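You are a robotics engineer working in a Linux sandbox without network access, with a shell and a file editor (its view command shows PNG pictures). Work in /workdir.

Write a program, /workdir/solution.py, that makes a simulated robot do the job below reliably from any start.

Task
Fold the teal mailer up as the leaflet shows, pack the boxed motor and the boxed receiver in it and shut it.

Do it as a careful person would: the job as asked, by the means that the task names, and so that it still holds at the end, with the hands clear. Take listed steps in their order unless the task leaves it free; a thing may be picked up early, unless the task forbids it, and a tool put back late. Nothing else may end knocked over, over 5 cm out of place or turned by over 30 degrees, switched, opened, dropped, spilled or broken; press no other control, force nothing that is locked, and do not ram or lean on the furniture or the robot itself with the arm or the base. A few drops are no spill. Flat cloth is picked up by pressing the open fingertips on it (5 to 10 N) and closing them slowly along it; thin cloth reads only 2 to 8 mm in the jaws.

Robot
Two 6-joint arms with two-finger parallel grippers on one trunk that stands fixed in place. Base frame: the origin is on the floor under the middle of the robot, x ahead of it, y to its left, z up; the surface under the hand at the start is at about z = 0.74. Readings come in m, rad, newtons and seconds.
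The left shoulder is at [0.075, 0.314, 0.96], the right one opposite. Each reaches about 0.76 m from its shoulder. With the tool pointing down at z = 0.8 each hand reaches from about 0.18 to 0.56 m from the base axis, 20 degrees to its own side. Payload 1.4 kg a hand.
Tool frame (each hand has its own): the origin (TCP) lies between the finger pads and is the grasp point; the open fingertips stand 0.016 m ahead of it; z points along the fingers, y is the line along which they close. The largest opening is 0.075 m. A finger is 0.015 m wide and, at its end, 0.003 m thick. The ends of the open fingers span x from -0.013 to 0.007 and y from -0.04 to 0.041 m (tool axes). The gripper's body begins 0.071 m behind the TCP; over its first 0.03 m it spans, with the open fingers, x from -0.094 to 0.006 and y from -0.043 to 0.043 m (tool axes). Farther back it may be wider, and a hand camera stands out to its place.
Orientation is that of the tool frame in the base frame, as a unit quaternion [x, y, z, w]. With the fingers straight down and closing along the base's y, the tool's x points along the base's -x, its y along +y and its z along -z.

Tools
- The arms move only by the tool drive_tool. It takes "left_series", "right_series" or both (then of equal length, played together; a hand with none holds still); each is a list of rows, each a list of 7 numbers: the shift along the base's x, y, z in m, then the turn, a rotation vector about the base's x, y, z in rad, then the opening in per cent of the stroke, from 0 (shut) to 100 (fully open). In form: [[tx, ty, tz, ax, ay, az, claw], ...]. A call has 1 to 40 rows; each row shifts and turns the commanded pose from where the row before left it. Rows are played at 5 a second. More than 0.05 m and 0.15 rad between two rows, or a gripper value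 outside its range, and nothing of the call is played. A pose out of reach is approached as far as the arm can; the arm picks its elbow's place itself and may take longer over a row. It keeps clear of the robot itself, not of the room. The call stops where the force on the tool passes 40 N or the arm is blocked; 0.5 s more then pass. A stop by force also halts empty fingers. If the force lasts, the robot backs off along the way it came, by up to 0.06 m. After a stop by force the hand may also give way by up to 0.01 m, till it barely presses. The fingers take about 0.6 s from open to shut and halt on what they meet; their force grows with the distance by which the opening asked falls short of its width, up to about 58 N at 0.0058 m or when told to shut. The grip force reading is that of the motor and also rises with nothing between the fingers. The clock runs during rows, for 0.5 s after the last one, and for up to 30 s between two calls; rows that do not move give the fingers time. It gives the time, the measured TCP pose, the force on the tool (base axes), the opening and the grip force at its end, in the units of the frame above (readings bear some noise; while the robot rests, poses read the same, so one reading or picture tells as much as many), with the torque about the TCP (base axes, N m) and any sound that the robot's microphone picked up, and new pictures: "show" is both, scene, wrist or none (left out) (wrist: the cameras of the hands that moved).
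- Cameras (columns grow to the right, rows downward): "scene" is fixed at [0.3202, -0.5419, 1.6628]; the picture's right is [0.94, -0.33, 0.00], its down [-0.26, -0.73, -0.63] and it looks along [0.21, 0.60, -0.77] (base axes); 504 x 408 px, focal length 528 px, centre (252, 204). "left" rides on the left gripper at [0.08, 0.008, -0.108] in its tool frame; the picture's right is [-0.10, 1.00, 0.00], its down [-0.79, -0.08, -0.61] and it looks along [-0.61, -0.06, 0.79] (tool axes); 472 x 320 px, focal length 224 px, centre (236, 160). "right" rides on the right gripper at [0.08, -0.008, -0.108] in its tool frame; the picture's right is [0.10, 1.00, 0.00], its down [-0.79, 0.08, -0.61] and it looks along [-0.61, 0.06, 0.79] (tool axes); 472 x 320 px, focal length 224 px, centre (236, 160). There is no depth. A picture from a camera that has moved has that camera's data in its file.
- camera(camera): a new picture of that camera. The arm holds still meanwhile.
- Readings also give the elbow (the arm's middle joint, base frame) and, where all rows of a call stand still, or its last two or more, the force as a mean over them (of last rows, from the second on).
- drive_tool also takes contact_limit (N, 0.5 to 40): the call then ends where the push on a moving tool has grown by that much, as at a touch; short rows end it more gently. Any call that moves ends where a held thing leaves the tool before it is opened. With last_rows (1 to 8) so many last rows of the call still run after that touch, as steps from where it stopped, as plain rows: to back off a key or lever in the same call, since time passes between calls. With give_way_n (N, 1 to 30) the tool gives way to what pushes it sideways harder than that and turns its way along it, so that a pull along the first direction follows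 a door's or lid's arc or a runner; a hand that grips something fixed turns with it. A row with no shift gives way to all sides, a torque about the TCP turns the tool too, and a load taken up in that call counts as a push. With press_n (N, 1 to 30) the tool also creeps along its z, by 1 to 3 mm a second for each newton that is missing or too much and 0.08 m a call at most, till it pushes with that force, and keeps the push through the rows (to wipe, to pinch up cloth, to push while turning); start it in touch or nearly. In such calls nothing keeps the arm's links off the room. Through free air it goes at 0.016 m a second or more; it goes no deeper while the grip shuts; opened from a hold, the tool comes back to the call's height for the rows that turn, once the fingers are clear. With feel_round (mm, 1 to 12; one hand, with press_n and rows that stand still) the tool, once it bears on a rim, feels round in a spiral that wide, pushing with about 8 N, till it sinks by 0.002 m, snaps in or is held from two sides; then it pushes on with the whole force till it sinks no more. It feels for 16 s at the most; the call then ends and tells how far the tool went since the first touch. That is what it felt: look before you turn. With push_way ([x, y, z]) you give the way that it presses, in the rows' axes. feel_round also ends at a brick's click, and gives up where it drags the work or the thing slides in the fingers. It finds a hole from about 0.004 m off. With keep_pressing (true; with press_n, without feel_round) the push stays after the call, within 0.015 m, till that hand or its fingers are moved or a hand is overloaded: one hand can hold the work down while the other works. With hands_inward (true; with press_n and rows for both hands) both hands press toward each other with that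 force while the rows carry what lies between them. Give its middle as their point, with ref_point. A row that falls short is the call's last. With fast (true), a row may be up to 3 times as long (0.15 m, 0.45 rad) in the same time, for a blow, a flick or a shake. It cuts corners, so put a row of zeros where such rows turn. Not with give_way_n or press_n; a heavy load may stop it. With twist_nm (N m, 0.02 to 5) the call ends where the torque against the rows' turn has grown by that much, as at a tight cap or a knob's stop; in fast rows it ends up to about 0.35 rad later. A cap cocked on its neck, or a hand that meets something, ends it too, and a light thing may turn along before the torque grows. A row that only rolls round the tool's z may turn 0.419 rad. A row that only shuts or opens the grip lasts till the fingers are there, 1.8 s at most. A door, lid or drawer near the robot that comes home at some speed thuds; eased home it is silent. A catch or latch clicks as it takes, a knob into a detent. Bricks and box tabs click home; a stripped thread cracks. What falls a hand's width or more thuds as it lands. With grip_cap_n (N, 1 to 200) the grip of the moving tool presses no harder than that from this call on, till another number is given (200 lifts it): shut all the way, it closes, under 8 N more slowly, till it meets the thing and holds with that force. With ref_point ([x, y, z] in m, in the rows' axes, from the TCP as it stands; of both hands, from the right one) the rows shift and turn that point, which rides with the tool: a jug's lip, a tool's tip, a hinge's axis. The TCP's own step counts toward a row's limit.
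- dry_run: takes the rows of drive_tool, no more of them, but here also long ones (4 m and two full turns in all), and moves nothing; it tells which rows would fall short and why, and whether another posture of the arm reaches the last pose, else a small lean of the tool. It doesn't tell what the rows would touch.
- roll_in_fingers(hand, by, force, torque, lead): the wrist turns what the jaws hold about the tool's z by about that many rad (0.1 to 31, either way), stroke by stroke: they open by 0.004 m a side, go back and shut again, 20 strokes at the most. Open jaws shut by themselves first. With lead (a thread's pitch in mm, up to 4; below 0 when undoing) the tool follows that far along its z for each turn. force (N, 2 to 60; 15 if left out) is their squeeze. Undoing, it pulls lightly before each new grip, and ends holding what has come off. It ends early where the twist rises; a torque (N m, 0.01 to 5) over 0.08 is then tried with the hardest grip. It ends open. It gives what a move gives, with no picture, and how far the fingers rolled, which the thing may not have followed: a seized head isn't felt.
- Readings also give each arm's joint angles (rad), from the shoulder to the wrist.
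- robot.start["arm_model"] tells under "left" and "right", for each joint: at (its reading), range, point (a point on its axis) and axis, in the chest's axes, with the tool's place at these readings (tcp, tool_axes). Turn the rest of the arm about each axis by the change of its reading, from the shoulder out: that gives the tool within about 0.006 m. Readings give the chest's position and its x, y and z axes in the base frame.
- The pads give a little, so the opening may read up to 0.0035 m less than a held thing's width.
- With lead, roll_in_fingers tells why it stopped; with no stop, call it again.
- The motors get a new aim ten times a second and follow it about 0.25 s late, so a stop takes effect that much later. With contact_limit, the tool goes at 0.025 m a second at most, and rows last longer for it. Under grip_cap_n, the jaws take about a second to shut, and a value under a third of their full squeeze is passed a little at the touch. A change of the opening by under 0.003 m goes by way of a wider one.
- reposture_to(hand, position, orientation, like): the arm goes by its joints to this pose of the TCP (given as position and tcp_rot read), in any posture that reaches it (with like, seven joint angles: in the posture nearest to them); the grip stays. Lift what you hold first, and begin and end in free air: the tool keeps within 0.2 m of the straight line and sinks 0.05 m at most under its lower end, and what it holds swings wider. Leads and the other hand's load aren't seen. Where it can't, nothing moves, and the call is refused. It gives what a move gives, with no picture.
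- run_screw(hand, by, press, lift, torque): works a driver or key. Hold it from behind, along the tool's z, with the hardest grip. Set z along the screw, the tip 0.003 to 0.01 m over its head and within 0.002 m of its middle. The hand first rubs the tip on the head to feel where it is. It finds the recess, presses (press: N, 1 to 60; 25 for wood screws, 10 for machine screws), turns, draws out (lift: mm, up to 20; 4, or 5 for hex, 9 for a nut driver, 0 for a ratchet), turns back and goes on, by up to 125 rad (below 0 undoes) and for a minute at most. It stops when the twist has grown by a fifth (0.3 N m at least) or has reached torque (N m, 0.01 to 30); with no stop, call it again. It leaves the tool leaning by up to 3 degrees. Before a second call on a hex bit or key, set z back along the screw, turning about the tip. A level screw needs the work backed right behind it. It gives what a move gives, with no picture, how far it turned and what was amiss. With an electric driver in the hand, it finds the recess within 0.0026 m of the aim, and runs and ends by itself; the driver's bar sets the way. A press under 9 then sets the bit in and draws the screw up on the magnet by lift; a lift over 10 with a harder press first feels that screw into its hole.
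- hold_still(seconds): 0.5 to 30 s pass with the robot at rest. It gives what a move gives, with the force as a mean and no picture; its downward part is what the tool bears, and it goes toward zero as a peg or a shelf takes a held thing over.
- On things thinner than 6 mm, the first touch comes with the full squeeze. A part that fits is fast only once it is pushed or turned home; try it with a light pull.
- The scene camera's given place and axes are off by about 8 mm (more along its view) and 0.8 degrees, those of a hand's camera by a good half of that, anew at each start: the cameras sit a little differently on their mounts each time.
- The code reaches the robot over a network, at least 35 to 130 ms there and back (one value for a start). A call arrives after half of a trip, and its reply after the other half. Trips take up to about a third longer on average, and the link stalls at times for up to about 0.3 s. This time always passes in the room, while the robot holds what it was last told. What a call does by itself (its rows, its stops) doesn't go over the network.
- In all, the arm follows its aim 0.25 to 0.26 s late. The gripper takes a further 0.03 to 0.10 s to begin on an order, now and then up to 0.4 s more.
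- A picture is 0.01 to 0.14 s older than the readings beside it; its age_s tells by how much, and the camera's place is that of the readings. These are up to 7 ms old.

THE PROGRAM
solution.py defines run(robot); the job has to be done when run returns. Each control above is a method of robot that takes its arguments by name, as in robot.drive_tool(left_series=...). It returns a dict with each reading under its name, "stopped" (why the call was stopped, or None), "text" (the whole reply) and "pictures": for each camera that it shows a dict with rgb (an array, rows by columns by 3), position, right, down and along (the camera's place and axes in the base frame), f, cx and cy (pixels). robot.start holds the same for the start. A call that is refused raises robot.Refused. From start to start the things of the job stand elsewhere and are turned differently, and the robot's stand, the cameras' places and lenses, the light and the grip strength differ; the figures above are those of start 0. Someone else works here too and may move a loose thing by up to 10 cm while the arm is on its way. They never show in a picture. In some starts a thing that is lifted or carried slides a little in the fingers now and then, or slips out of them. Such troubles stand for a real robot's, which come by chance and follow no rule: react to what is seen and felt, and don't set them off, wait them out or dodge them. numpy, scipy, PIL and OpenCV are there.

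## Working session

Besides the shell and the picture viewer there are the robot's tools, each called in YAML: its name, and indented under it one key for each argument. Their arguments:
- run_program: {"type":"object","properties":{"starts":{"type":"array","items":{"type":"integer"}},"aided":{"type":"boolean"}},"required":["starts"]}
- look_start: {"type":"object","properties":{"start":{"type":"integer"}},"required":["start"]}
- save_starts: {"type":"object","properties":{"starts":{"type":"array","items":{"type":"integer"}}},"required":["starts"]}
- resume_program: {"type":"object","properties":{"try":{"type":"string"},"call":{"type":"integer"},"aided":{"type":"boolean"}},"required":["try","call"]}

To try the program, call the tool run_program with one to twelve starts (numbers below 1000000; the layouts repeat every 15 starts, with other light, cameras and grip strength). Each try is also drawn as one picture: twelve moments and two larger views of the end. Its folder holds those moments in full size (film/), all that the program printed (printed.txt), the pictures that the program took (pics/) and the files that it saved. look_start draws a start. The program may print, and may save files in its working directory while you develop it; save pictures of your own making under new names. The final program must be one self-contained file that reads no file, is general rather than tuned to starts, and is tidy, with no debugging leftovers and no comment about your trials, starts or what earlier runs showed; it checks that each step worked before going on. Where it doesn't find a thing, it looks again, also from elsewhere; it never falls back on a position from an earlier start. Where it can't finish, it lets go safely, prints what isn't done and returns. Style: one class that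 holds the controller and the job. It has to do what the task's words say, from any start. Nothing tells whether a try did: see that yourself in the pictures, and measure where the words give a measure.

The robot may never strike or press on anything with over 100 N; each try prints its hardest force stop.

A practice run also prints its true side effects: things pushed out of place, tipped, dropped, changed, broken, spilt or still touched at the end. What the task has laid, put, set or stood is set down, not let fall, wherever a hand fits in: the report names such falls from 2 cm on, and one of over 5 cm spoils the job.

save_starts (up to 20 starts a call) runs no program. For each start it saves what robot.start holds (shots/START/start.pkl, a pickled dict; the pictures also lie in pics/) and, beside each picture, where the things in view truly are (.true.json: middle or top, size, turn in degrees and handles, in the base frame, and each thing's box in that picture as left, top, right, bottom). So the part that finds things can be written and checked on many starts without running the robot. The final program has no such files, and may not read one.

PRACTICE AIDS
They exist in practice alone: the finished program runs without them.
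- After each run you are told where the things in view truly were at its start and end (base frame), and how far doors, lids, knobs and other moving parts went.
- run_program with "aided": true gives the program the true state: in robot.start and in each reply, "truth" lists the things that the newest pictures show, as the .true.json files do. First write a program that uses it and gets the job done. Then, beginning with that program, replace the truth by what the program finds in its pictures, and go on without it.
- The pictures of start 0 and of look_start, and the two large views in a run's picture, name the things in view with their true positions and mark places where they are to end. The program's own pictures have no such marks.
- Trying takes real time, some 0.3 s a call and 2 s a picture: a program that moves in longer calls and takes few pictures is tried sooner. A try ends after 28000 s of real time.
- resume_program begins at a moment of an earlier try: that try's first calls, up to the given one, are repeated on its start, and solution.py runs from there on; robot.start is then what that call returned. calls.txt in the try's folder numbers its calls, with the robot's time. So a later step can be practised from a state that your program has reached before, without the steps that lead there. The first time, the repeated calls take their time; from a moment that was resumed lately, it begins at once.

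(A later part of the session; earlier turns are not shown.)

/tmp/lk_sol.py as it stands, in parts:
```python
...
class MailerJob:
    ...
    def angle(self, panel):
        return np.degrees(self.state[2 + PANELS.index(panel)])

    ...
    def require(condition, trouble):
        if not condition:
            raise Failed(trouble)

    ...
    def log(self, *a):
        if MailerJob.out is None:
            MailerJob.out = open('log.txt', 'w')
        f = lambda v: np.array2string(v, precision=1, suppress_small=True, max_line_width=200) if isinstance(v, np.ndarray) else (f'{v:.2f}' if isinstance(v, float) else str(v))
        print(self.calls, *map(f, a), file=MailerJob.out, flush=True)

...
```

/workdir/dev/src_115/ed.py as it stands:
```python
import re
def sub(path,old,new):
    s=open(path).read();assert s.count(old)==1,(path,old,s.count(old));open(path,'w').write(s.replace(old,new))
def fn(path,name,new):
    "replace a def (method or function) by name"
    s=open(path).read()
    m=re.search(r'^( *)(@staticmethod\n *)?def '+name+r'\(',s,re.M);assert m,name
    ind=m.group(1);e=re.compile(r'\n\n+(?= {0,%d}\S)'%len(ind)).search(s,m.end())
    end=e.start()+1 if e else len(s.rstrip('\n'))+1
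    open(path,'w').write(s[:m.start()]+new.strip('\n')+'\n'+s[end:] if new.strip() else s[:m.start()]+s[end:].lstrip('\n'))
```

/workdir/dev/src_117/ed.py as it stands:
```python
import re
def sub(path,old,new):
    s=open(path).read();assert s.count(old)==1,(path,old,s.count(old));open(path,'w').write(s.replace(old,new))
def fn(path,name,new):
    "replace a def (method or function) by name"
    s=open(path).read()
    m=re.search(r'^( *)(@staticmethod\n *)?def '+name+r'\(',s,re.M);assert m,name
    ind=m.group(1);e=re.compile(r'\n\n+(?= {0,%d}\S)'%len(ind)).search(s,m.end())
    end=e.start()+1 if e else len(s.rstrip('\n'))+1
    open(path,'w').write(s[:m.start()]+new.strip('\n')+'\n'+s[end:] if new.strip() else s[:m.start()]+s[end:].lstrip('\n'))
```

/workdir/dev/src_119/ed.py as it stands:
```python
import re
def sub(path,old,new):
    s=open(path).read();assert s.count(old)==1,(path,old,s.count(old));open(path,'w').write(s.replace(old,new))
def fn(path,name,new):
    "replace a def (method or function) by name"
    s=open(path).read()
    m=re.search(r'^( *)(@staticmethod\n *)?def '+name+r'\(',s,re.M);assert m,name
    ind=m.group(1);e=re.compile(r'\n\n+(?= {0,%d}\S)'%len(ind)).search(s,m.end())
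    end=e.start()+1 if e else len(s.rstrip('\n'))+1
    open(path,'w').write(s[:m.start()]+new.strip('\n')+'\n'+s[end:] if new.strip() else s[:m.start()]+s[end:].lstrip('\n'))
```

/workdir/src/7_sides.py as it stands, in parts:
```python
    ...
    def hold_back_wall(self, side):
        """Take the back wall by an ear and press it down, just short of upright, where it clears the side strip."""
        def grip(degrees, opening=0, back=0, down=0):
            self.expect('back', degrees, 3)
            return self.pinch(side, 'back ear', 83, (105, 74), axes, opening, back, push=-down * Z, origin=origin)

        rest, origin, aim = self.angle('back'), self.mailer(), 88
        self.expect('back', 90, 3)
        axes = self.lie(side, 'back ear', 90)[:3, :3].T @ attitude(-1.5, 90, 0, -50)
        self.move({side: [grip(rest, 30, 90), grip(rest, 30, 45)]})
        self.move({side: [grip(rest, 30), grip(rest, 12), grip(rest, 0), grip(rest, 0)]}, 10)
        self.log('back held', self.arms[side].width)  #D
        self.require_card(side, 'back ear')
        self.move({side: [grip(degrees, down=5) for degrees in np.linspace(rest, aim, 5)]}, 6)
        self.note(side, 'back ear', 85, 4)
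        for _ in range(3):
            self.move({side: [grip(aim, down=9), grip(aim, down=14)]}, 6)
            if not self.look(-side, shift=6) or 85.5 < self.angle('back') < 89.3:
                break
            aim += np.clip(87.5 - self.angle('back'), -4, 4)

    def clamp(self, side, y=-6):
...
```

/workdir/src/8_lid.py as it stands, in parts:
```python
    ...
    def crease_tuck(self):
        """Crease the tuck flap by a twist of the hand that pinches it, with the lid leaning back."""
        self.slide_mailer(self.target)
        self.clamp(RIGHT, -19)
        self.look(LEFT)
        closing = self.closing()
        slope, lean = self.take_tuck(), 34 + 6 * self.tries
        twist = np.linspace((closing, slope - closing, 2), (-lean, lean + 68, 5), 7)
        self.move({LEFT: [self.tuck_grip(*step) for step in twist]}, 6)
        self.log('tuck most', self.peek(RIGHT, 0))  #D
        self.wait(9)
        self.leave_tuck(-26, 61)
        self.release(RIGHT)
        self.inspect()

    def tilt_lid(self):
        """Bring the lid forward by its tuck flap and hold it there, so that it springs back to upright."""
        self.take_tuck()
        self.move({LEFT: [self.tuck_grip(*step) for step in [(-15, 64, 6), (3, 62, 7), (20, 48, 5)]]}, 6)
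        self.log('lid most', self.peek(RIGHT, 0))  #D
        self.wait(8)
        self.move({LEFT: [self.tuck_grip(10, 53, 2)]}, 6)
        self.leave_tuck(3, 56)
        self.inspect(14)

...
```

```bash
cd /workdir; sed -n '/TIPPED/,/MARK s5/p' runs/120_start202/log.txt | grep -v "left the tool" | sed -E 's/ (L[ti]|Lfe|Rfe)=[-0-9.~()]+//g' | cut -c1-170 | head -42
```

```text
243 TIPPED [0.414, 0.005, 0.772] -87.0 front=82.1 Rbe=85.4 Ro=38.5 Rt=1.2 Ri=1.2 Lbe=88.9 Lo=39.3
243 MARK s4 t=469
246 back held 1.90
249 LOOK [1] 0.81/182 [402.6   3.8] -95.2 d [-5.1  6.6] front=82(82) back=56(48) lid=-0(9) Rbe=87 Ro=39 Lbe=85~4(94) Lo=40(39)
251 LOOK [1] 0.83/186 [400.9   4.5] -94.5 d [-1.7  0.7] front=82(82) back=57(54) lid=4(9) Rbe=87 Ro=39 Lbe=87~3(94) Lo=39(39)
253 LOOK [1] 0.28/251 [445.7 -20.7] -143.7 d [ 44.7 -25.2] front=82(83) back=96(57) lid=4(9) Rbe=87 Ro=39 Lbe=87~3(95) Lo=39(39)
259 LOOK [1] 0.61/191 [401.9   1.2] -95.5 d [ 0.9 -3.3] front=82(83) back=90(59) lid=-32~3(9) Rbe=87 Ro=39 Lbe=87~3(94) Lo=39(39)
263 (90, 75, 10) [0.393, 0.01, 0.741] -93.0 front=82.4 back=59.1 Rbe=93.4 Ro=92.1 Rt=62.3 Ri=12.8 Lbe=94.4 Lo=39.2
265 (88, 90, 60) [0.393, 0.01, 0.741] -93.0 front=82.4 back=59.2 Rbe=89.0 Ro=89.4 Rt=92.2 Ri=59.0 Lbe=94.4 Lo=39.2
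270   r [79.  -0.  23.3] e [-2.2 -2.  10.3] F [ -0.4   2.8 -13.9] w9 heard: click GAP 23
271 stroked 4 4 10 [79.  -0.  23.3] 9.30 True [0.394, 0.01, 0.741] -93.0 front=82.1 back=59.5 Rbe=90.0 Ro=90.5 Rt=79.6 Ri=100.8 Lbe=94.5 Lo=39.2
274 open [0.394, 0.01, 0.741] -93.0 front=82.1 back=59.5 Rbe=89.1 Ro=89.5 Rt=79.9 Ri=99.3 Lbe=94.7 Lo=39.2
276 LOOK [1] 0.53/104 [405.   -1.4] -94.4 d [ 3.1 -2.5] front=82(82) back=89(60) lid=-32 Rbe=87 Ro=91(90) Rt=82~4(80) Ri=97~4(99) Lbe=86~3(95) Lo=39(39)
279 pressed [0.394, 0.01, 0.741] -93.0 front=82.1 back=59.6 Ro=89.4 Rt=90.8 Ri=88.5 Lbe=94.9 Lo=39.2
288 LOOK [1, -1] 0.57/440 [402.2   3.5] -93.8 d [0.3 2.4] front=81(82) back=86 lid=-28 Rbe=87(89) Ro=85~4(89) Rt=87~4(91) Ri=92~4(88) Lbe=87(89) Lo=39(39)
288 TRY lock the right wall 0 margin 23.7
288 MARK right t=563
293 LOOK [-1] 0.61/266 [401.6   1.5] -93.3 d [-0.6 -2. ] front=81(82) back=86(60) lid=-28(9) Rbe=90(89) Ro=90(89) Rt=90(91) Ri=90(90) Lbe=87 Lo=39(39)
297 (90, 75, 10) [0.393, 0.009, 0.742] -92.0 front=82.0 back=59.7 Rbe=89.1 Ro=89.4 Rt=90.9 Ri=89.6 Lbe=93.8 Lo=92.3
299 (88, 90, 60) [0.393, 0.009, 0.741] -92.0 front=82.0 Rbe=89.1 Ro=89.4 Rt=90.5 Ri=90.0 Lbe=91.6 Lo=91.2
303   l [81.2 -4.   7.2] e [ 0.  -6.  -5.8] F [ 0.8 -1.1 -5.7] w10 heard: click
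304 stroked 4 4 10 [81.2 -4.   7.2] 10.20 True [0.395, 0.006, 0.741] -93.0 front=82.0 back=59.6 Rbe=89.1 Ro=89.4 Rt=90.8 Ri=89.7 Lbe=90.0 Lo=90.4
307 open [0.395, 0.006, 0.742] -93.0 front=82.0 back=59.6 Rbe=89.1 Ro=89.5 Rt=90.9 Ri=89.6 Lbe=89.1 Lo=89.4
309 LOOK [-1] 0.72/137 [404.3   2.4] -94.1 d [2.7 0.9] front=82(82) back=85 lid=-29 Rbe=90(89) Ro=90(90) Rt=90(91) Ri=90(90) Lbe=87(89) Lo=88(89)
312 pressed [0.395, 0.006, 0.741] -93.0 front=82.0 Rbe=89.1 Ro=89.4 Rt=90.8 Ri=89.6 Lbe=90.0 Lo=90.4
322 LOOK [1, -1] 0.50/406 [419.4  -0.4] -89.0 d [-2.6 -0.4] front=81 back=85 lid=-27 Rbe=90(89) Ro=90(89) Rt=90(90) Ri=90(89) Lbe=87(89) Lo=94(89)
326 LOOK [1, -1, 0] 0.70/466 [420.1   1.4] -89.5 d [-1.9  1.4] front=81 back=66 lid=-3~3 Rbe=90(89) Ro=89(89) Rt=90(90) Ri=90(89) Lbe=87(89) Lo=90(89)
326 TRY lock the left wall 0 margin 29.2
326 MARK left t=636
326 MARK s5 t=636
```

```bash
cd /workdir/src; python3 - <<'E'
from ed import *
sub('7_sides.py',"""                break
            aim += np.clip""","""                break
            self.require(self.angle('back') > 74, 'the back wall did not come upright')
            aim += np.clip""")
E
cd ..; cat > dev/stat.py <<'E'
#!/usr/bin/env python3
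"stat.py glob: per start margins"
import sys,glob,re,numpy as np
for d in sorted(sum((glob.glob(f'/workdir/runs/{g}*/log.txt') for g in sys.argv[1:]),[])):
    t=open(d).read();L=t.splitlines()
    st=''.join('C' if ' True ' in l else '.' for l in L if ' stroked ' in l)
    g=lambda l,k:(re.findall(k+r'=([-\d.]+)',l) or ['?'])[0].split('.')[0]
    w=[l for l in L if '(90, 75, 10)' in l][:2];w2=[l for l in L if '(88, 90, 60)' in l][:1]
    lag=[np.linalg.norm(np.array(re.findall(r'\[(.*?)\]',l)[0].split(),float)) for l in L if 'steer 1' in l]
    e=([l for l in L if ' END+30 ' in l]+[l for l in L if ' END ' in l]+[''])
    e=' '.join(e)
    bk=[g(l,'back') for l in L if ' tuck most' in l or ' wing ' in l or 'lid most' in l];fr=[g(l,'front') for l in L if ' tuck most' in l]
    go=[l for l in L if ' let go' in l]
    print(d[14:-8].replace('_start','/'),st,'wrap b',g(w[0],'back') if w else '','t',g(w[0],'Rt') if w else '',g(w[0],'Ri') if w else '',*[g(l,k) for l in w2 for k in('Rt','Ri')],'| f',*fr[-1:],'b',*bk[-1:],'| steer',len(lag),'max %.0f'%max(lag[:-3]+[0]),'go',*[g(l,k) for l in go for k in('front','back','lid')],'| end',*[g(e,k) for k in('front','back','lid','Rt','Lt')])
E
python3 dev/stat.py 114 115 116 119 120
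```

```text
114/46 C.C wrap b ? t 77 11 91 58 | f 80 b 80 | steer 13 max 14 go 80 80 88 | end 91 88 94 87 88
114/47 C..C wrap b ? t 73 12 90 60 | f 80 b 79 | steer 13 max 10 go 80 79 92 | end 91 85 97 86 86
114/49 CC wrap b ? t 76 11 89 58 | f 79 b 79 | steer 13 max 17 go 79 78 99 | end 91 88 89 85 86
114/53 C..C wrap b ? t 78 11 91 52 | f 80 b 80 | steer 13 max 10 go 80 79 103 | end 91 89 93 86 87
114/56 C.C wrap b ? t 73 12 90 59 | f 80 b 79 | steer 13 max 9 go 80 79 99 | end 91 89 89 86 86
114/58 ..CC wrap b ? t 74 12 93 57 | f 82 b 81 | steer 13 max 19 go 82 80 102 | end 91 89 93 89 89
114/70 C..C wrap b ? t 76 12 91 57 | f 81 b 80 | steer 13 max 19 go 81 79 97 | end 91 89 86 87 87
114/74 .CC wrap b ? t 72 12 90 57 | f 79 b 79 | steer 13 max 11 go 79 79 99 | end 91 89 89 86 85
115/75 .C.C wrap b ? t 74 12 89 59 | f 80 b 78 | steer 13 max 19 go 80 77 87 | end 91 86 96 83 84
115/77 .CC wrap b ? t 70 12 90 55 | f 80 b 79 | steer 13 max 9 go 80 79 101 | end 91 89 91 86 86
115/78 CC wrap b ? t 70 12 90 58 | f 80 b 80 | steer 13 max 21 go 80 79 101 | end 91 89 91 87 87
115/79 C....C wrap b ? t 77 12 89 61 | f 79 b 79 | steer 13 max 18 go 79 78 103 | end 91 89 90 85 85
115/80 .CC wrap b ? t 75 12 90 58 | f 79 b 79 | steer 6 max 2 go | end 79 79 17 85 84
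115/81 .CC wrap b ? t 76 12 92 57 | f 81 b 80 | steer 13 max 18 go 81 79 102 | end 91 89 92 87 87
115/82 .CC wrap b ? t 72 12 92 58 | f 81 b 80 | steer 13 max 18 go 81 79 100 | end 91 89 90 88 88
115/84 .CC wrap b ? t 75 12 90 58 | f 80 b 80 | steer 13 max 8 go 80 79 103 | end 91 89 93 87 87
115/87 .C.C wrap b ? t 71 12 91 53 | f 80 b 79 | steer 13 max 20 go 80 78 101 | end 91 89 88 86 86
115/88 .CC wrap b ? t 75 12 92 55 | f 81 b 81 | steer 13 max 18 go 81 80 98 | end 91 89 89 89 89
116/100 CC wrap b ? t 72 12 90 59 | f 80 b 80 | steer 19 max 10 go 80 80 29 80 80 102 | end 91 89 93 87 87
116/101 C.C wrap b ? t 73 12 90 57 | f 80 b 80 | steer 13 max 10 go 80 79 103 | end 91 89 93 87 88
116/103 .CC wrap b ? t 70 12 92 51 | f 80 b 80 | steer 20 max 10 go 80 80 31 80 79 103 | end 91 89 93 86 86
116/104 CC wrap b ? t 74 12 90 58 | f 79 b 79 | steer 13 max 19 go 80 78 102 | end 91 89 92 86 86
116/90 CC wrap b ? t 75 12 88 62 | f 79 b 78 | steer 13 max 18 go 79 76 95 | end 91 75 107 83 83
116/91 .CC wrap b ? t 74 12 91 58 | f 80 b 80 | steer 13 max 20 go 80 79 103 | end 91 89 93 87 87
116/93 C.C wrap b ? t 74 12 90 58 | f 81 b 79 | steer 13 max 21 go 80 79 102 | end 91 89 91 86 87
116/95 ..C wrap b ? t 75 12 91 54 | f 81 b 79 | steer 13 max 17 go 81 78 104 | end 91 89 93 85 86
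116/96 CC wrap b ? t 75 12 90 59 | f 81 b 79 | steer 13 max 19 go 81 78 104 | end 91 89 92 86 86
116/98 C.C wrap b ? t 77 11 92 53 | f 80 b 79 | steer 13 max 11 go 80 79 99 | end 91 89 89 86 87
119/106 CC wrap b ? t 74 12 90 59 | f 80 b 79 | steer 11 max 4 go 80 79 101 | end 91 89 91 86 87
119/108 C.C wrap b ? t 75 12 91 55 | f 80 b 79 | steer 11 max 4 go 80 79 103 | end 91 89 93 87 87
119/110 ....C.C wrap b ? t 73 12 91 57 | f 81 b 79 | steer 11 max 4 go 81 79 104 | end 91 89 93 86 86
119/113 CC wrap b ? t 78 11 93 54 | f 81 b 81 | steer 11 max 6 go 81 80 102 | end 91 89 93 88 89
119/115 CC wrap b ? t 74 12 90 59 | f 80 b 79 | steer 11 max 5 go 80 79 100 | end 91 89 89 86 86
119/118 C.C wrap b ? t 74 12 92 55 | f 81 b 80 | steer 11 max 5 go 81 80 102 | end 91 89 93 88 88
119/122 CC wrap b ? t 76 12 89 60 | f 79 b 78 | steer 11 max 3 go 79 78 104 | end 91 89 92 85 85
119/131 ...CC wrap b ? t 75 12 90 61 | f 80 b 79 | steer 12 max 5 go 80 79 103 | end 91 89 93 86 86
119/300 .CC wrap b ? t 73 12 91 58 | f 81 b 80 | steer 11 max 5 go 81 80 102 | end 91 89 93 88 88
119/304 CC wrap b ? t 77 11 91 56 | f 82 b 80 | steer 11 max 6 go 82 80 102 | end 91 89 93 88 89
120/200 .C.C wrap b ? t 75 12 87 63 | f 79 b 77 | steer 11 max 4 go 79 77 103 | end 91 89 90 82 82
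120/201 C.C wrap b ? t 75 12 91 55 | f 81 b 80 | steer 11 max 6 go 81 79 103 | end 91 89 93 88 88
120/202 CC wrap b 59 t 62 12 92 59 | f 80 b 51 | steer 10 max 12 go ? 60 25 | end ? ? 11 88 88
120/204 ...C.C wrap b 88 t 79 8 92 52 | f 80 b 80 | steer 11 max 4 go 80 79 101 | end 91 89 92 87 88
120/205 .............. wrap b ? t 71 12 88 55 | f b | steer 0 max 0 go | end ? ? ? 19 1
120/206 C....... wrap b ? t 73 12 91 59 | f b | steer 0 max 0 go | end 82 79 -24 87 44
120/207 .C.C wrap b ? t 74 12 91 57 | f 80 b 80 | steer 11 max 5 go 80 79 100 | end 91 89 90 86 88
120/209 CC wrap b ? t 75 12 89 58 | f 80 b 79 | steer 11 max 6 go 80 79 101 | end 91 89 91 86 86
```

```bash
cd /workdir; grep -n "did not come upright" src/7_sides.py; for r in 116_start95 119_start110 115_start79 119_start131; do echo $r; grep "stroked\| open \|click" runs/$r/log.txt | sed -E 's/ ([RL](fe|be|w)|lid|tuck)=[-0-9.~()]+//g; s/\[0\.[0-9]+, [^]]*\] [-0-9.]+//' | cut -c1-150; done
```

```text
122:            self.require(self.angle('back') > 74, 'the back wall did not come upright')
116_start95
253 stroked 4 4 10 [82.7 -4.1 21.3] 9.10 False  front=81.4 Ro=90.4 Rt=66.7 Ri=113.2 Lo=39.0 Lt=1.2 Li=1.3
257 stroked 4 6 14 [83.3 -5.3 21.2] 9.80 False  front=81.3 Ro=90.4 Rt=79.2 Ri=101.2 Lo=39.0 Lt=1.2 Li=1.3
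258   r [82.3 -6.3 13.3] e [ 3.9 -8.3 -7.9] F [-0.1  0.3  0.1] w18 heard: click GAP 18
260 open  front=81.3 Ro=89.6 Rt=78.9 Ri=100.2 Lo=38.9 Lt=1.2 Li=1.3
290   l [82.3 -2.   6.6] e [ 1.2 -4.  -6.4] F [ 0.8 -2.2 -3.8] w10 heard: click
291 stroked 4 4 10 [82.3 -2.   6.6] 10.00 True  front=81.3 back=81.0 Ro=89.4 Rt=88.3 Ri=92.2 Lo=90.4 Lt=81.5 Li=98.9
294 open  front=81.3 back=81.0 Ro=89.4 Rt=88.7 Ri=91.8 Lo=89.5 Lt=81.1 Li=98.1
119_start110
270 stroked 4 4 10 [79.4 -4.6  6.1] 18.30 False  front=81.5 Ro=90.3 Rt=71.2 Ri=100.9 Lo=39.2 Lt=1.3 Li=1.3
274 stroked 4 6 14 [82.1 -5.7 20.5] 9.10 False  front=81.5 Ro=90.4 Rt=72.1 Ri=108.1 Lo=39.2 Lt=1.3 Li=1.3
278 stroked 13 200 5 [81.8 -2.4  6.8] 13.30 False  front=81.5 Ro=90.4 Rt=68.8 Ri=108.7 Lo=39.2 Lt=1.3 Li=1.3
282 stroked 12 200 5 [83.1 -4.8  6.9] 11.60 False  front=81.5 Ro=89.8 Rt=74.6 Ri=105.6 Lo=39.2 Lt=1.2 Li=1.3
285   r [83.5 -3.6  6.5] e [ 2.4 -5.6 -6.5] F [ 0.4 -1.  -1.3] w11 heard: click GAP 29
286 stroked 11 200 5 [83.5 -3.6  6.5] 10.90 True  front=81.5 Ro=90.4 Rt=81.2 Ri=99.2 Lo=39.2 Lt=1.2 Li=1.3
289 open  front=81.5 Ro=89.5 Rt=80.8 Ri=98.4 Lo=39.2 Lt=1.2 Li=1.3
322 stroked 4 4 10 [81.7 -1.  21.7] 9.60 False  front=81.5 back=81.2 Ro=89.4 Rt=88.6 Ri=91.9 Lo=90.4 Lt=73.0 Li=107.2
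325   l [82.  -2.4  3.4] e [ 0.8 -4.4 -9.6] F [ 0.8 -2.2 -7.4] w10 heard: click
326 stroked 4 6 14 [82.  -2.4  3.4] 10.00 True  front=81.5 back=81.0 Ro=89.4 Rt=88.5 Ri=92.0 Lo=90.4 Lt=83.1 Li=97.3
329 open  front=81.5 back=81.0 Ro=89.4 Rt=88.8 Ri=91.7 Lo=89.4 Lt=82.0 Li=97.2
115_start79
273   r [83.6 -3.1  6.9] e [ 2.4 -5.1 -6.1] F [ 0.6 -1.1 -6.1] w10 heard: click GAP 22
274 stroked 4 4 10 [83.6 -3.1  6.9] 10.10 True  front=80.4 back=88.8 Ro=90.4 Rt=82.8 Ri=97.6 Lo=39.4 Lt=1.2 Li=1.3
277 open  front=80.4 back=88.8 Ro=89.5 Rt=81.9 Ri=97.3 Lo=39.4 Lt=1.2 Li=1.3
307 stroked 4 4 10 [79.9 -3.3 19.4] 9.10 False  front=80.7 back=80.5 Ro=89.4 Rt=88.1 Ri=92.4 Lo=90.4 Lt=69.9 Li=110.2
311 stroked 4 6 14 [80.1 -7.  16.4] 9.00 False  front=80.7 back=80.5 Ro=89.4 Rt=87.9 Ri=92.5 Lo=90.4 Lt=69.7 Li=110.4
315 stroked 13 200 5 [80.7 -3.4  7.3] 12.70 False  front=80.7 back=80.4 Ro=89.4 Rt=88.0 Ri=92.5 Lo=90.6 Lt=69.3 Li=108.4
319 stroked 12 200 5 [81.9 -6.5  6.3] 11.60 False  front=80.8 back=80.4 Ro=89.6 Rt=88.0 Ri=92.5 Lo=89.7 Lt=73.8 Li=106.3
322   l [81.1 -4.4  6.4] e [-0.  -6.4 -6.6] F [ 1.2 -1.4 -0.9] w11 heard: click
323 stroked 11 200 5 [81.1 -4.4  6.4] 10.80 True  front=80.8 back=80.4 Ro=89.5 Rt=88.1 Ri=92.4 Lo=90.3 Lt=79.8 Li=100.5
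326 open  front=80.8 back=80.3 Ro=89.5 Rt=88.1 Ri=92.4 Lo=89.5 Lt=79.1 Li=100.1
119_start131
268 stroked 4 4 10 [83.1 -3.  22.2] 9.40 False  front=81.0 Ro=90.4 Rt=70.4 Ri=109.7 Lo=39.8 Lt=1.3 Li=1.3
272 stroked 4 6 14 [84.1 -4.1 20.9] 9.50 False  front=81.0 Ro=90.4 Rt=72.8 Ri=107.4 Lo=39.8 Lt=1.3 Li=1.3
276 stroked 13 200 5 [85.  -6.6  7.9] 12.60 False  front=80.9 Ro=89.6 Rt=79.9 Ri=99.9 Lo=39.8 Lt=1.3 Li=1.3
279   r [84.3 -5.1  7.8] e [ 3.1 -7.1 -5.2] F [ 0.2 -0.1 -2.5] w12 heard: click GAP 26
280 stroked 12 200 5 [84.3 -5.1  7.8] 11.50 True  front=80.9 Ro=89.6 Rt=81.5 Ri=98.9 Lo=39.8 Lt=1.2 Li=1.3
283 open  front=80.9 Ro=89.6 Rt=80.7 Ri=98.5 Lo=39.8 Lt=1.2 Li=1.3
312   l [80.6 -8.7  4.4] e [ -0.5 -10.7  -8.6] F [ 1.   0.2 -6.6] w11 heard: click GAP 29
313 stroked 4 4 10 [80.6 -8.7  4.4] 10.60 True  front=81.1 back=80.6 Ro=89.4 Rt=87.9 Ri=92.5 Lo=90.4 Lt=80.2 Li=100.1
316 open  front=81.1 Ro=89.4 Rt=88.2 Ri=92.3 Lo=89.5 Lt=80.0 Li=99.2
```

```bash
cd /workdir/src; ls -la; wc -l *.py; cat 0_head.py
```

```text
total 176
drwxr-xr-x 3 agent agent  4096 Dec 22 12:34 .
drwxr-xr-x 8 agent agent  4096 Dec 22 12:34 ..
-rw-r--r-- 1 agent agent  9210 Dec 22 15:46 0_head.py
-rw-r--r-- 1 agent agent 14151 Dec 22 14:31 1_arm.py
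-rw-r--r-- 1 agent agent 21457 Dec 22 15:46 2_see.py
-rw-r--r-- 1 agent agent  7611 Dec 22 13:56 3_cal.py
-rw-r--r-- 1 agent agent 16337 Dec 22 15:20 4_boxes.py
-rw-r--r-- 1 agent agent  9685 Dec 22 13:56 4_lay.py
-rw-r--r-- 1 agent agent  4291 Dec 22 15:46 5_tools.py
-rw-r--r-- 1 agent agent 10202 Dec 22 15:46 6_walls.py
-rw-r--r-- 1 agent agent  9251 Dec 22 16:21 7_sides.py
-rw-r--r-- 1 agent agent  9274 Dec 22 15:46 8_lid.py
-rw-r--r-- 1 agent agent  9343 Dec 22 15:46 8_run.py
-rw-r--r-- 1 agent agent    44 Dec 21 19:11 9_tail.py
-rw-r--r-- 1 agent agent  7324 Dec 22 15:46 dev.py
-rw-r--r-- 1 agent agent   581 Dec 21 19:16 ed.py
-rwxr-xr-x 1 agent agent  1323 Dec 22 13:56 mk.py
drwxr-xr-x 2 agent agent  4096 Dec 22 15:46 x
   187 0_head.py
   254 1_arm.py
   369 2_see.py
   129 3_cal.py
   300 4_boxes.py
   157 4_lay.py
    76 5_tools.py
   186 6_walls.py
   160 7_sides.py
   173 8_lid.py
   209 8_run.py
     3 9_tail.py
   131 dev.py
    10 ed.py
    26 mk.py
  2370 total
"""Fold a roll-end mailer, pack two boxed parts in it and shut it.

The hand cameras are first calibrated against the flat blank. A hinged model of the mailer is then
fitted to the pictures after every step, and a step is repeated until that model shows it done.
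The arms are soft, so a push is made by aiming beyond the place that the fingers touch.

Lengths are in mm and forces in N. The mailer's frame has its origin under the middle of its
floor, x to the right-hand wall, y to the lid and z up. Moves are written for the right hand
(side +1) and mirrored for the left one (side -1). A tool pose is that of the fingertips.
"""
import re
from contextlib import suppress
from functools import partial
from types import SimpleNamespace

import cv2
import numpy as np
from scipy.ndimage import map_coordinates
from scipy.optimize import least_squares
from scipy.spatial.transform import Rotation

RIGHT, LEFT, SCENE = 1, -1, 0
HANDS = {RIGHT: 'right', LEFT: 'left'}
TABLE = 740.0
CARD = 3.0
TIP_AHEAD = 16.0
STROKE = 75.0
X, Y, Z = np.eye(3)
TCP = np.eye(4) - TIP_AHEAD * np.outer(np.eye(4)[2], np.eye(4)[3])
ROW_UNITS = np.array([1e3, 1e3, 1e3, 1, 1, 1])  # the robot takes rows to four decimals of m and rad

# The joints that move, their stiffness (N mm/rad) and how far friction lets them trail (rad).
JOINTS = [0, 1, 3, 4, 5, 6]
STIFFNESS = np.array([80, 80, 80, 10, 10, 10]) * 1e3
FRICTION = np.array([4.5, 12, 9.5, 8, 7.5, 7]) * 1e-3
# Spread of the arm's errors: joint zeros, joint gains, sag, place of the base, camera mount.
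ERROR_SPREAD = np.r_[[.05] * 6, [.015] * 6, .003, .003, .015, .015, [4] * 3, [.005] * 3,
                     [5] * 3, [.01] * 3]
LINK_WEIGHTS = np.triu(np.tile([1.5, 1, .5, 1.2], (4, 1))) * 9.81e-3
TRUNK_FRONT, TRUNK_TOP = 159, 940
ELBOW_RANGE = (.36, 2.8)
USUAL_POSTURE = np.array([.4, .8, 1.3, .8, 1.57, 0])
EASY_JOINTS = np.array([[-1.2, -1.2, .3, -1.35, .4, -1.85], [2, 1.9, 2.6, 1.4, 2.7, 1.85]])
# One finger's cross-sections: distance behind the tip, least x, thickness.
FINGER = np.array([(0, -7, 2.5), (21, -26, 8), (33, -40, 13), (45, -60, 22), (54, -82, 28),
                   (63, -100, 28), (72, -100, 28)])
FINGER_EDGES = np.array([(x, sign * np.interp(behind, FINGER[:, 0], FINGER[:, 2]), -behind)
                         for behind in range(55) for sign in (1, -1)
                         for x in np.linspace(np.interp(behind, FINGER[:, 0], FINGER[:, 1]), 6, 5)])
TIP_CORNER = np.array([5.5, 1.3, 0])

# The flat blank. Each panel: parent, direction away from its crease, place of the crease, outline.
BLANK = {
    'floor': (None, None, 0, [(-83.2, -44.5), (83.2, -44.5), (83.2, 44.5), (-83.2, 44.5)]),
    'front': ('floor', -Y, 44.5, [(80, -44.5), (-80, -44.5), (-80, -100.1), (-10.7, -100.1),
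                                  (-7.6, -92.4), (0, -89.3), (7.6, -92.4), (10.7, -100.1),
                                  (80, -100.1)]),
    'back': ('floor', Y, 44.5, [(-80, 44.5), (80, 44.5), (80, 101.3), (-80, 101.3)]),
    'lid': ('back', Y, 101.3, [(-72, 101.3), (72, 101.3), (72, 187.1), (-72, 187.1)]),
    'tuck': ('lid', Y, 187.1, [(-66.4, 187.1), (66.4, 187.1), (66.4, 220), (61.8, 229.2),
                               (52, 237.5), (-52, 237.5), (-61.8, 229.2), (-66.4, 220)]),
}
for _s in HANDS:
    for _name, _parent, _crease, _outline in [
        ('front ear', 'front', 80, [(80, -98.3), (95, -97.1), (119, -82.6), (119, -52),
                                    (115, -47.5), (80, -47.5)]),
        ('back ear', 'back', 80, [(80, 47.5), (115, 47.5), (119, 52), (119, 82.6), (95, 97.1),
                                  (80, 98.3)]),
        ('wing', 'lid', 72, [(72, 105), (78, 105.5), (88, 109.2), (98, 115.2), (109.2, 127),
                             (118.8, 141), (118.8, 164), (72, 179.3)]),
        ('outer', 'floor', 83.2, [(83.2, -45.6), (140.2, -45.6), (140.2, 45.6), (83.2, 45.6)]),
        ('top', ('outer', _s), 140.2, [(140.2, -41.6), (147.1, -41.3), (147.1, 41.3),
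                                       (140.2, 41.6)]),
        ('inner', ('top', _s), 147.1, [(147.1, -41.3), (200, -38.7), (200, 38.7), (147.1, 41.3)]),
    ]:
        BLANK[_name, _s] = (_parent, _s * X, _crease, [(_s * x, y) for x, y in _outline[::_s]])
PANELS = list(BLANK)
WALL_PANELS = ('outer', 'top', 'inner', 'front ear', 'back ear')
CREASE_INSET = 1.2  # by so much a folded crease is rounded off
BLANK_MIDDLE = np.array([0, 45., 0])
# Pairs of nooks in the blank's outline (x, y, direction out of it); a fingertip in each holds the blank fast.
NOOKS = [[(side * x, y, 90 + side * (way - 90)) for x, y, way in pair] for side in HANDS
         for pair in [((122, -52, -45), (-122, 52, 135)), ((75, 184, 40), (-122, -52, 225)),
                      ((75, 184, 40), (0, -96, -90))]]
NOOK_ATTITUDES = [(-5, 90, 0, 0), (-4, 90, 0, -8), (0, 90, 45, -3), (4, 90, 0, -16), (0, 90, 80, -3), (16, 90, 0, -30)]
# Strokes down a folded wall: opening, most squeeze, downward force.
TAB_STROKES = [(4, 4, 10), (4, 6, 14), (13, 200, 5), (12, 200, 5), (11, 200, 5), (10, 200, 5), (4, 9, 19)]
# Length, width and height of the boxes.
BOXES = {'motor': (46, 46, 20), 'receiver': (54, 36, 16)}
PACKING_PLACE = (422, 0)
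GRIP_HEIGHT = 8.0
BOX_SQUEEZE = 25
# From how far above and behind its grip a box is looked at; glare may hide it from one place.
BOX_VIEWS = [(50, 0), (95, 35), (70, -35)]
# Where the hands pass low over the table: middle along y, and half sizes, in the mailer's frame.
HAND_ZONES = [(-28, (320, 33)), (50, (255, 110)), (50, (200, 135))]
# Places (from the base, in the mailer's axes) and attitudes from which the whole mat is seen.
LOOKOUTS = [((200, 300, 200), (10, 30, 30)), ((330, 370, 220), (0, 0, 70)), ((230, 430, 200), (15, 0, 0))]
# Places in the mailer's frame, and attitudes, from which it is inspected.
INSPECTIONS = [((190, -20, 130), (30, 70, 20)), ((150, -80, 190), (20, 40, 20)), ((200, 10, 210), (15, 70, 50))]
LID_INSPECTIONS = [((150, 65, 150), (22, 85, 70))] + INSPECTIONS[::-1]
# Places over the blank's middle, and attitudes, from which the hand cameras are calibrated.
FIRST_VIEWS = [((120, -90, 130), (20, 40, 25)), ((110, -60, 80), (15, 50, 0)), ((150, -50, 70), (45, 80, 5)),
               ((130, -120, 80), (35, 15, 55)), ((130, -40, 60), (25, 45, 30))]
CLOSE_VIEWS = [((100, -90, 90), (10, 40, 20)), ((170, -50, 45), (45, 90, 0)), ((135, -130, 50), (40, 5, 75)),
               ((90, 0, 60), (55, 85, 5)), ((90, -70, 45), (25, 20, -20)), ((110, -30, 130), (35, 50, 30)),
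               ((200, -60, 60), (15, 60, 10))]


class Failed(Exception):
    """A step did not work."""


def frame(rotation=np.eye(3), place=(0, 0, 0)):
    result = np.eye(4)
    result[:3, :3], result[:3, 3] = rotation, place
    return result


def spin(vector):
    """Rotation matrix of a rotation vector."""
    return cv2.Rodrigues(np.asarray(vector, float))[0]


def turn(axis, degrees):
    return spin(np.asarray(axis) * np.radians(degrees))


def turn_between(start, end):
    """Rotation vector that takes one frame's axes to another's."""
    r = end[:3, :3] @ start[:3, :3].T
    half = np.array([r[2, 1] - r[1, 2], r[0, 2] - r[2, 0], r[1, 0] - r[0, 1]]) / 2
    sine = np.sqrt(half @ half) + 1e-12
    return half * np.arctan2(sine, (r.trace() - 1) / 2) / sine


def cross(a, b):
    return a[..., [1, 2, 0]] * b[..., [2, 0, 1]] - a[..., [2, 0, 1]] * b[..., [1, 2, 0]]


def hinge(axis, point, radians):
    """The pose that turns about an axis through a point."""
    rotation = spin(axis * radians)
    return frame(rotation, point - rotation @ point)


def carry(pose, points):
    """Points given in a pose's frame, in the frame that the pose is given in."""
    return np.asarray(points, float) @ pose[:3, :3].T + pose[:3, 3]


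def nudge(pose, twist):
    """A pose shifted by twist[:3] and turned about its own origin by twist[3:]."""
    return frame(spin(twist[3:]) @ pose[:3, :3], pose[:3, 3] + twist[:3])


def twist_between(start, end):
    return np.concatenate([end[:3, 3] - start[:3, 3], turn_between(start, end)])


def attitude(tilt, heading, yaw, skew=0):
    """Axes of the right tool: its camera yawed from the front to the right, its tip tilted
    towards a heading (0 to the lid, 90 to the left), and a last turn about the closing line."""
    return (turn(turn(Z, heading) @ X, tilt) @ turn(Z, yaw + 90) @ np.diag([-1., 1, -1])
            @ turn(Y, skew))


def wrap(degrees, period=360):
    return (degrees + period / 2) % period - period / 2


class MailerJob:
    """The controller of both arms, the cameras' model of the mailer, and the job's steps."""

    def __init__(self, robot):
        self.robot = robot
        self.reading = robot.start
        self.hand_corners = np.vstack(self.hand_shape(STROKE))
        self.arms = {side: self.new_arm(side) for side in HANDS}
        self.scene_error = np.zeros(6)
        self.state = np.zeros(2 + len(PANELS))
        self.spread = np.diag(np.r_[400, 400, .01, [1e-6] * (len(PANELS) - 1)])
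        self.sightings, self.blank_places, self.fingertips = [], [], {}
        self.clicked, self.fallen, self.locked, self.tries = False, False, set(), 0
        self.boxes, self.target, self.room_map = {}, (400, 0), None
        self.build_blank()
```

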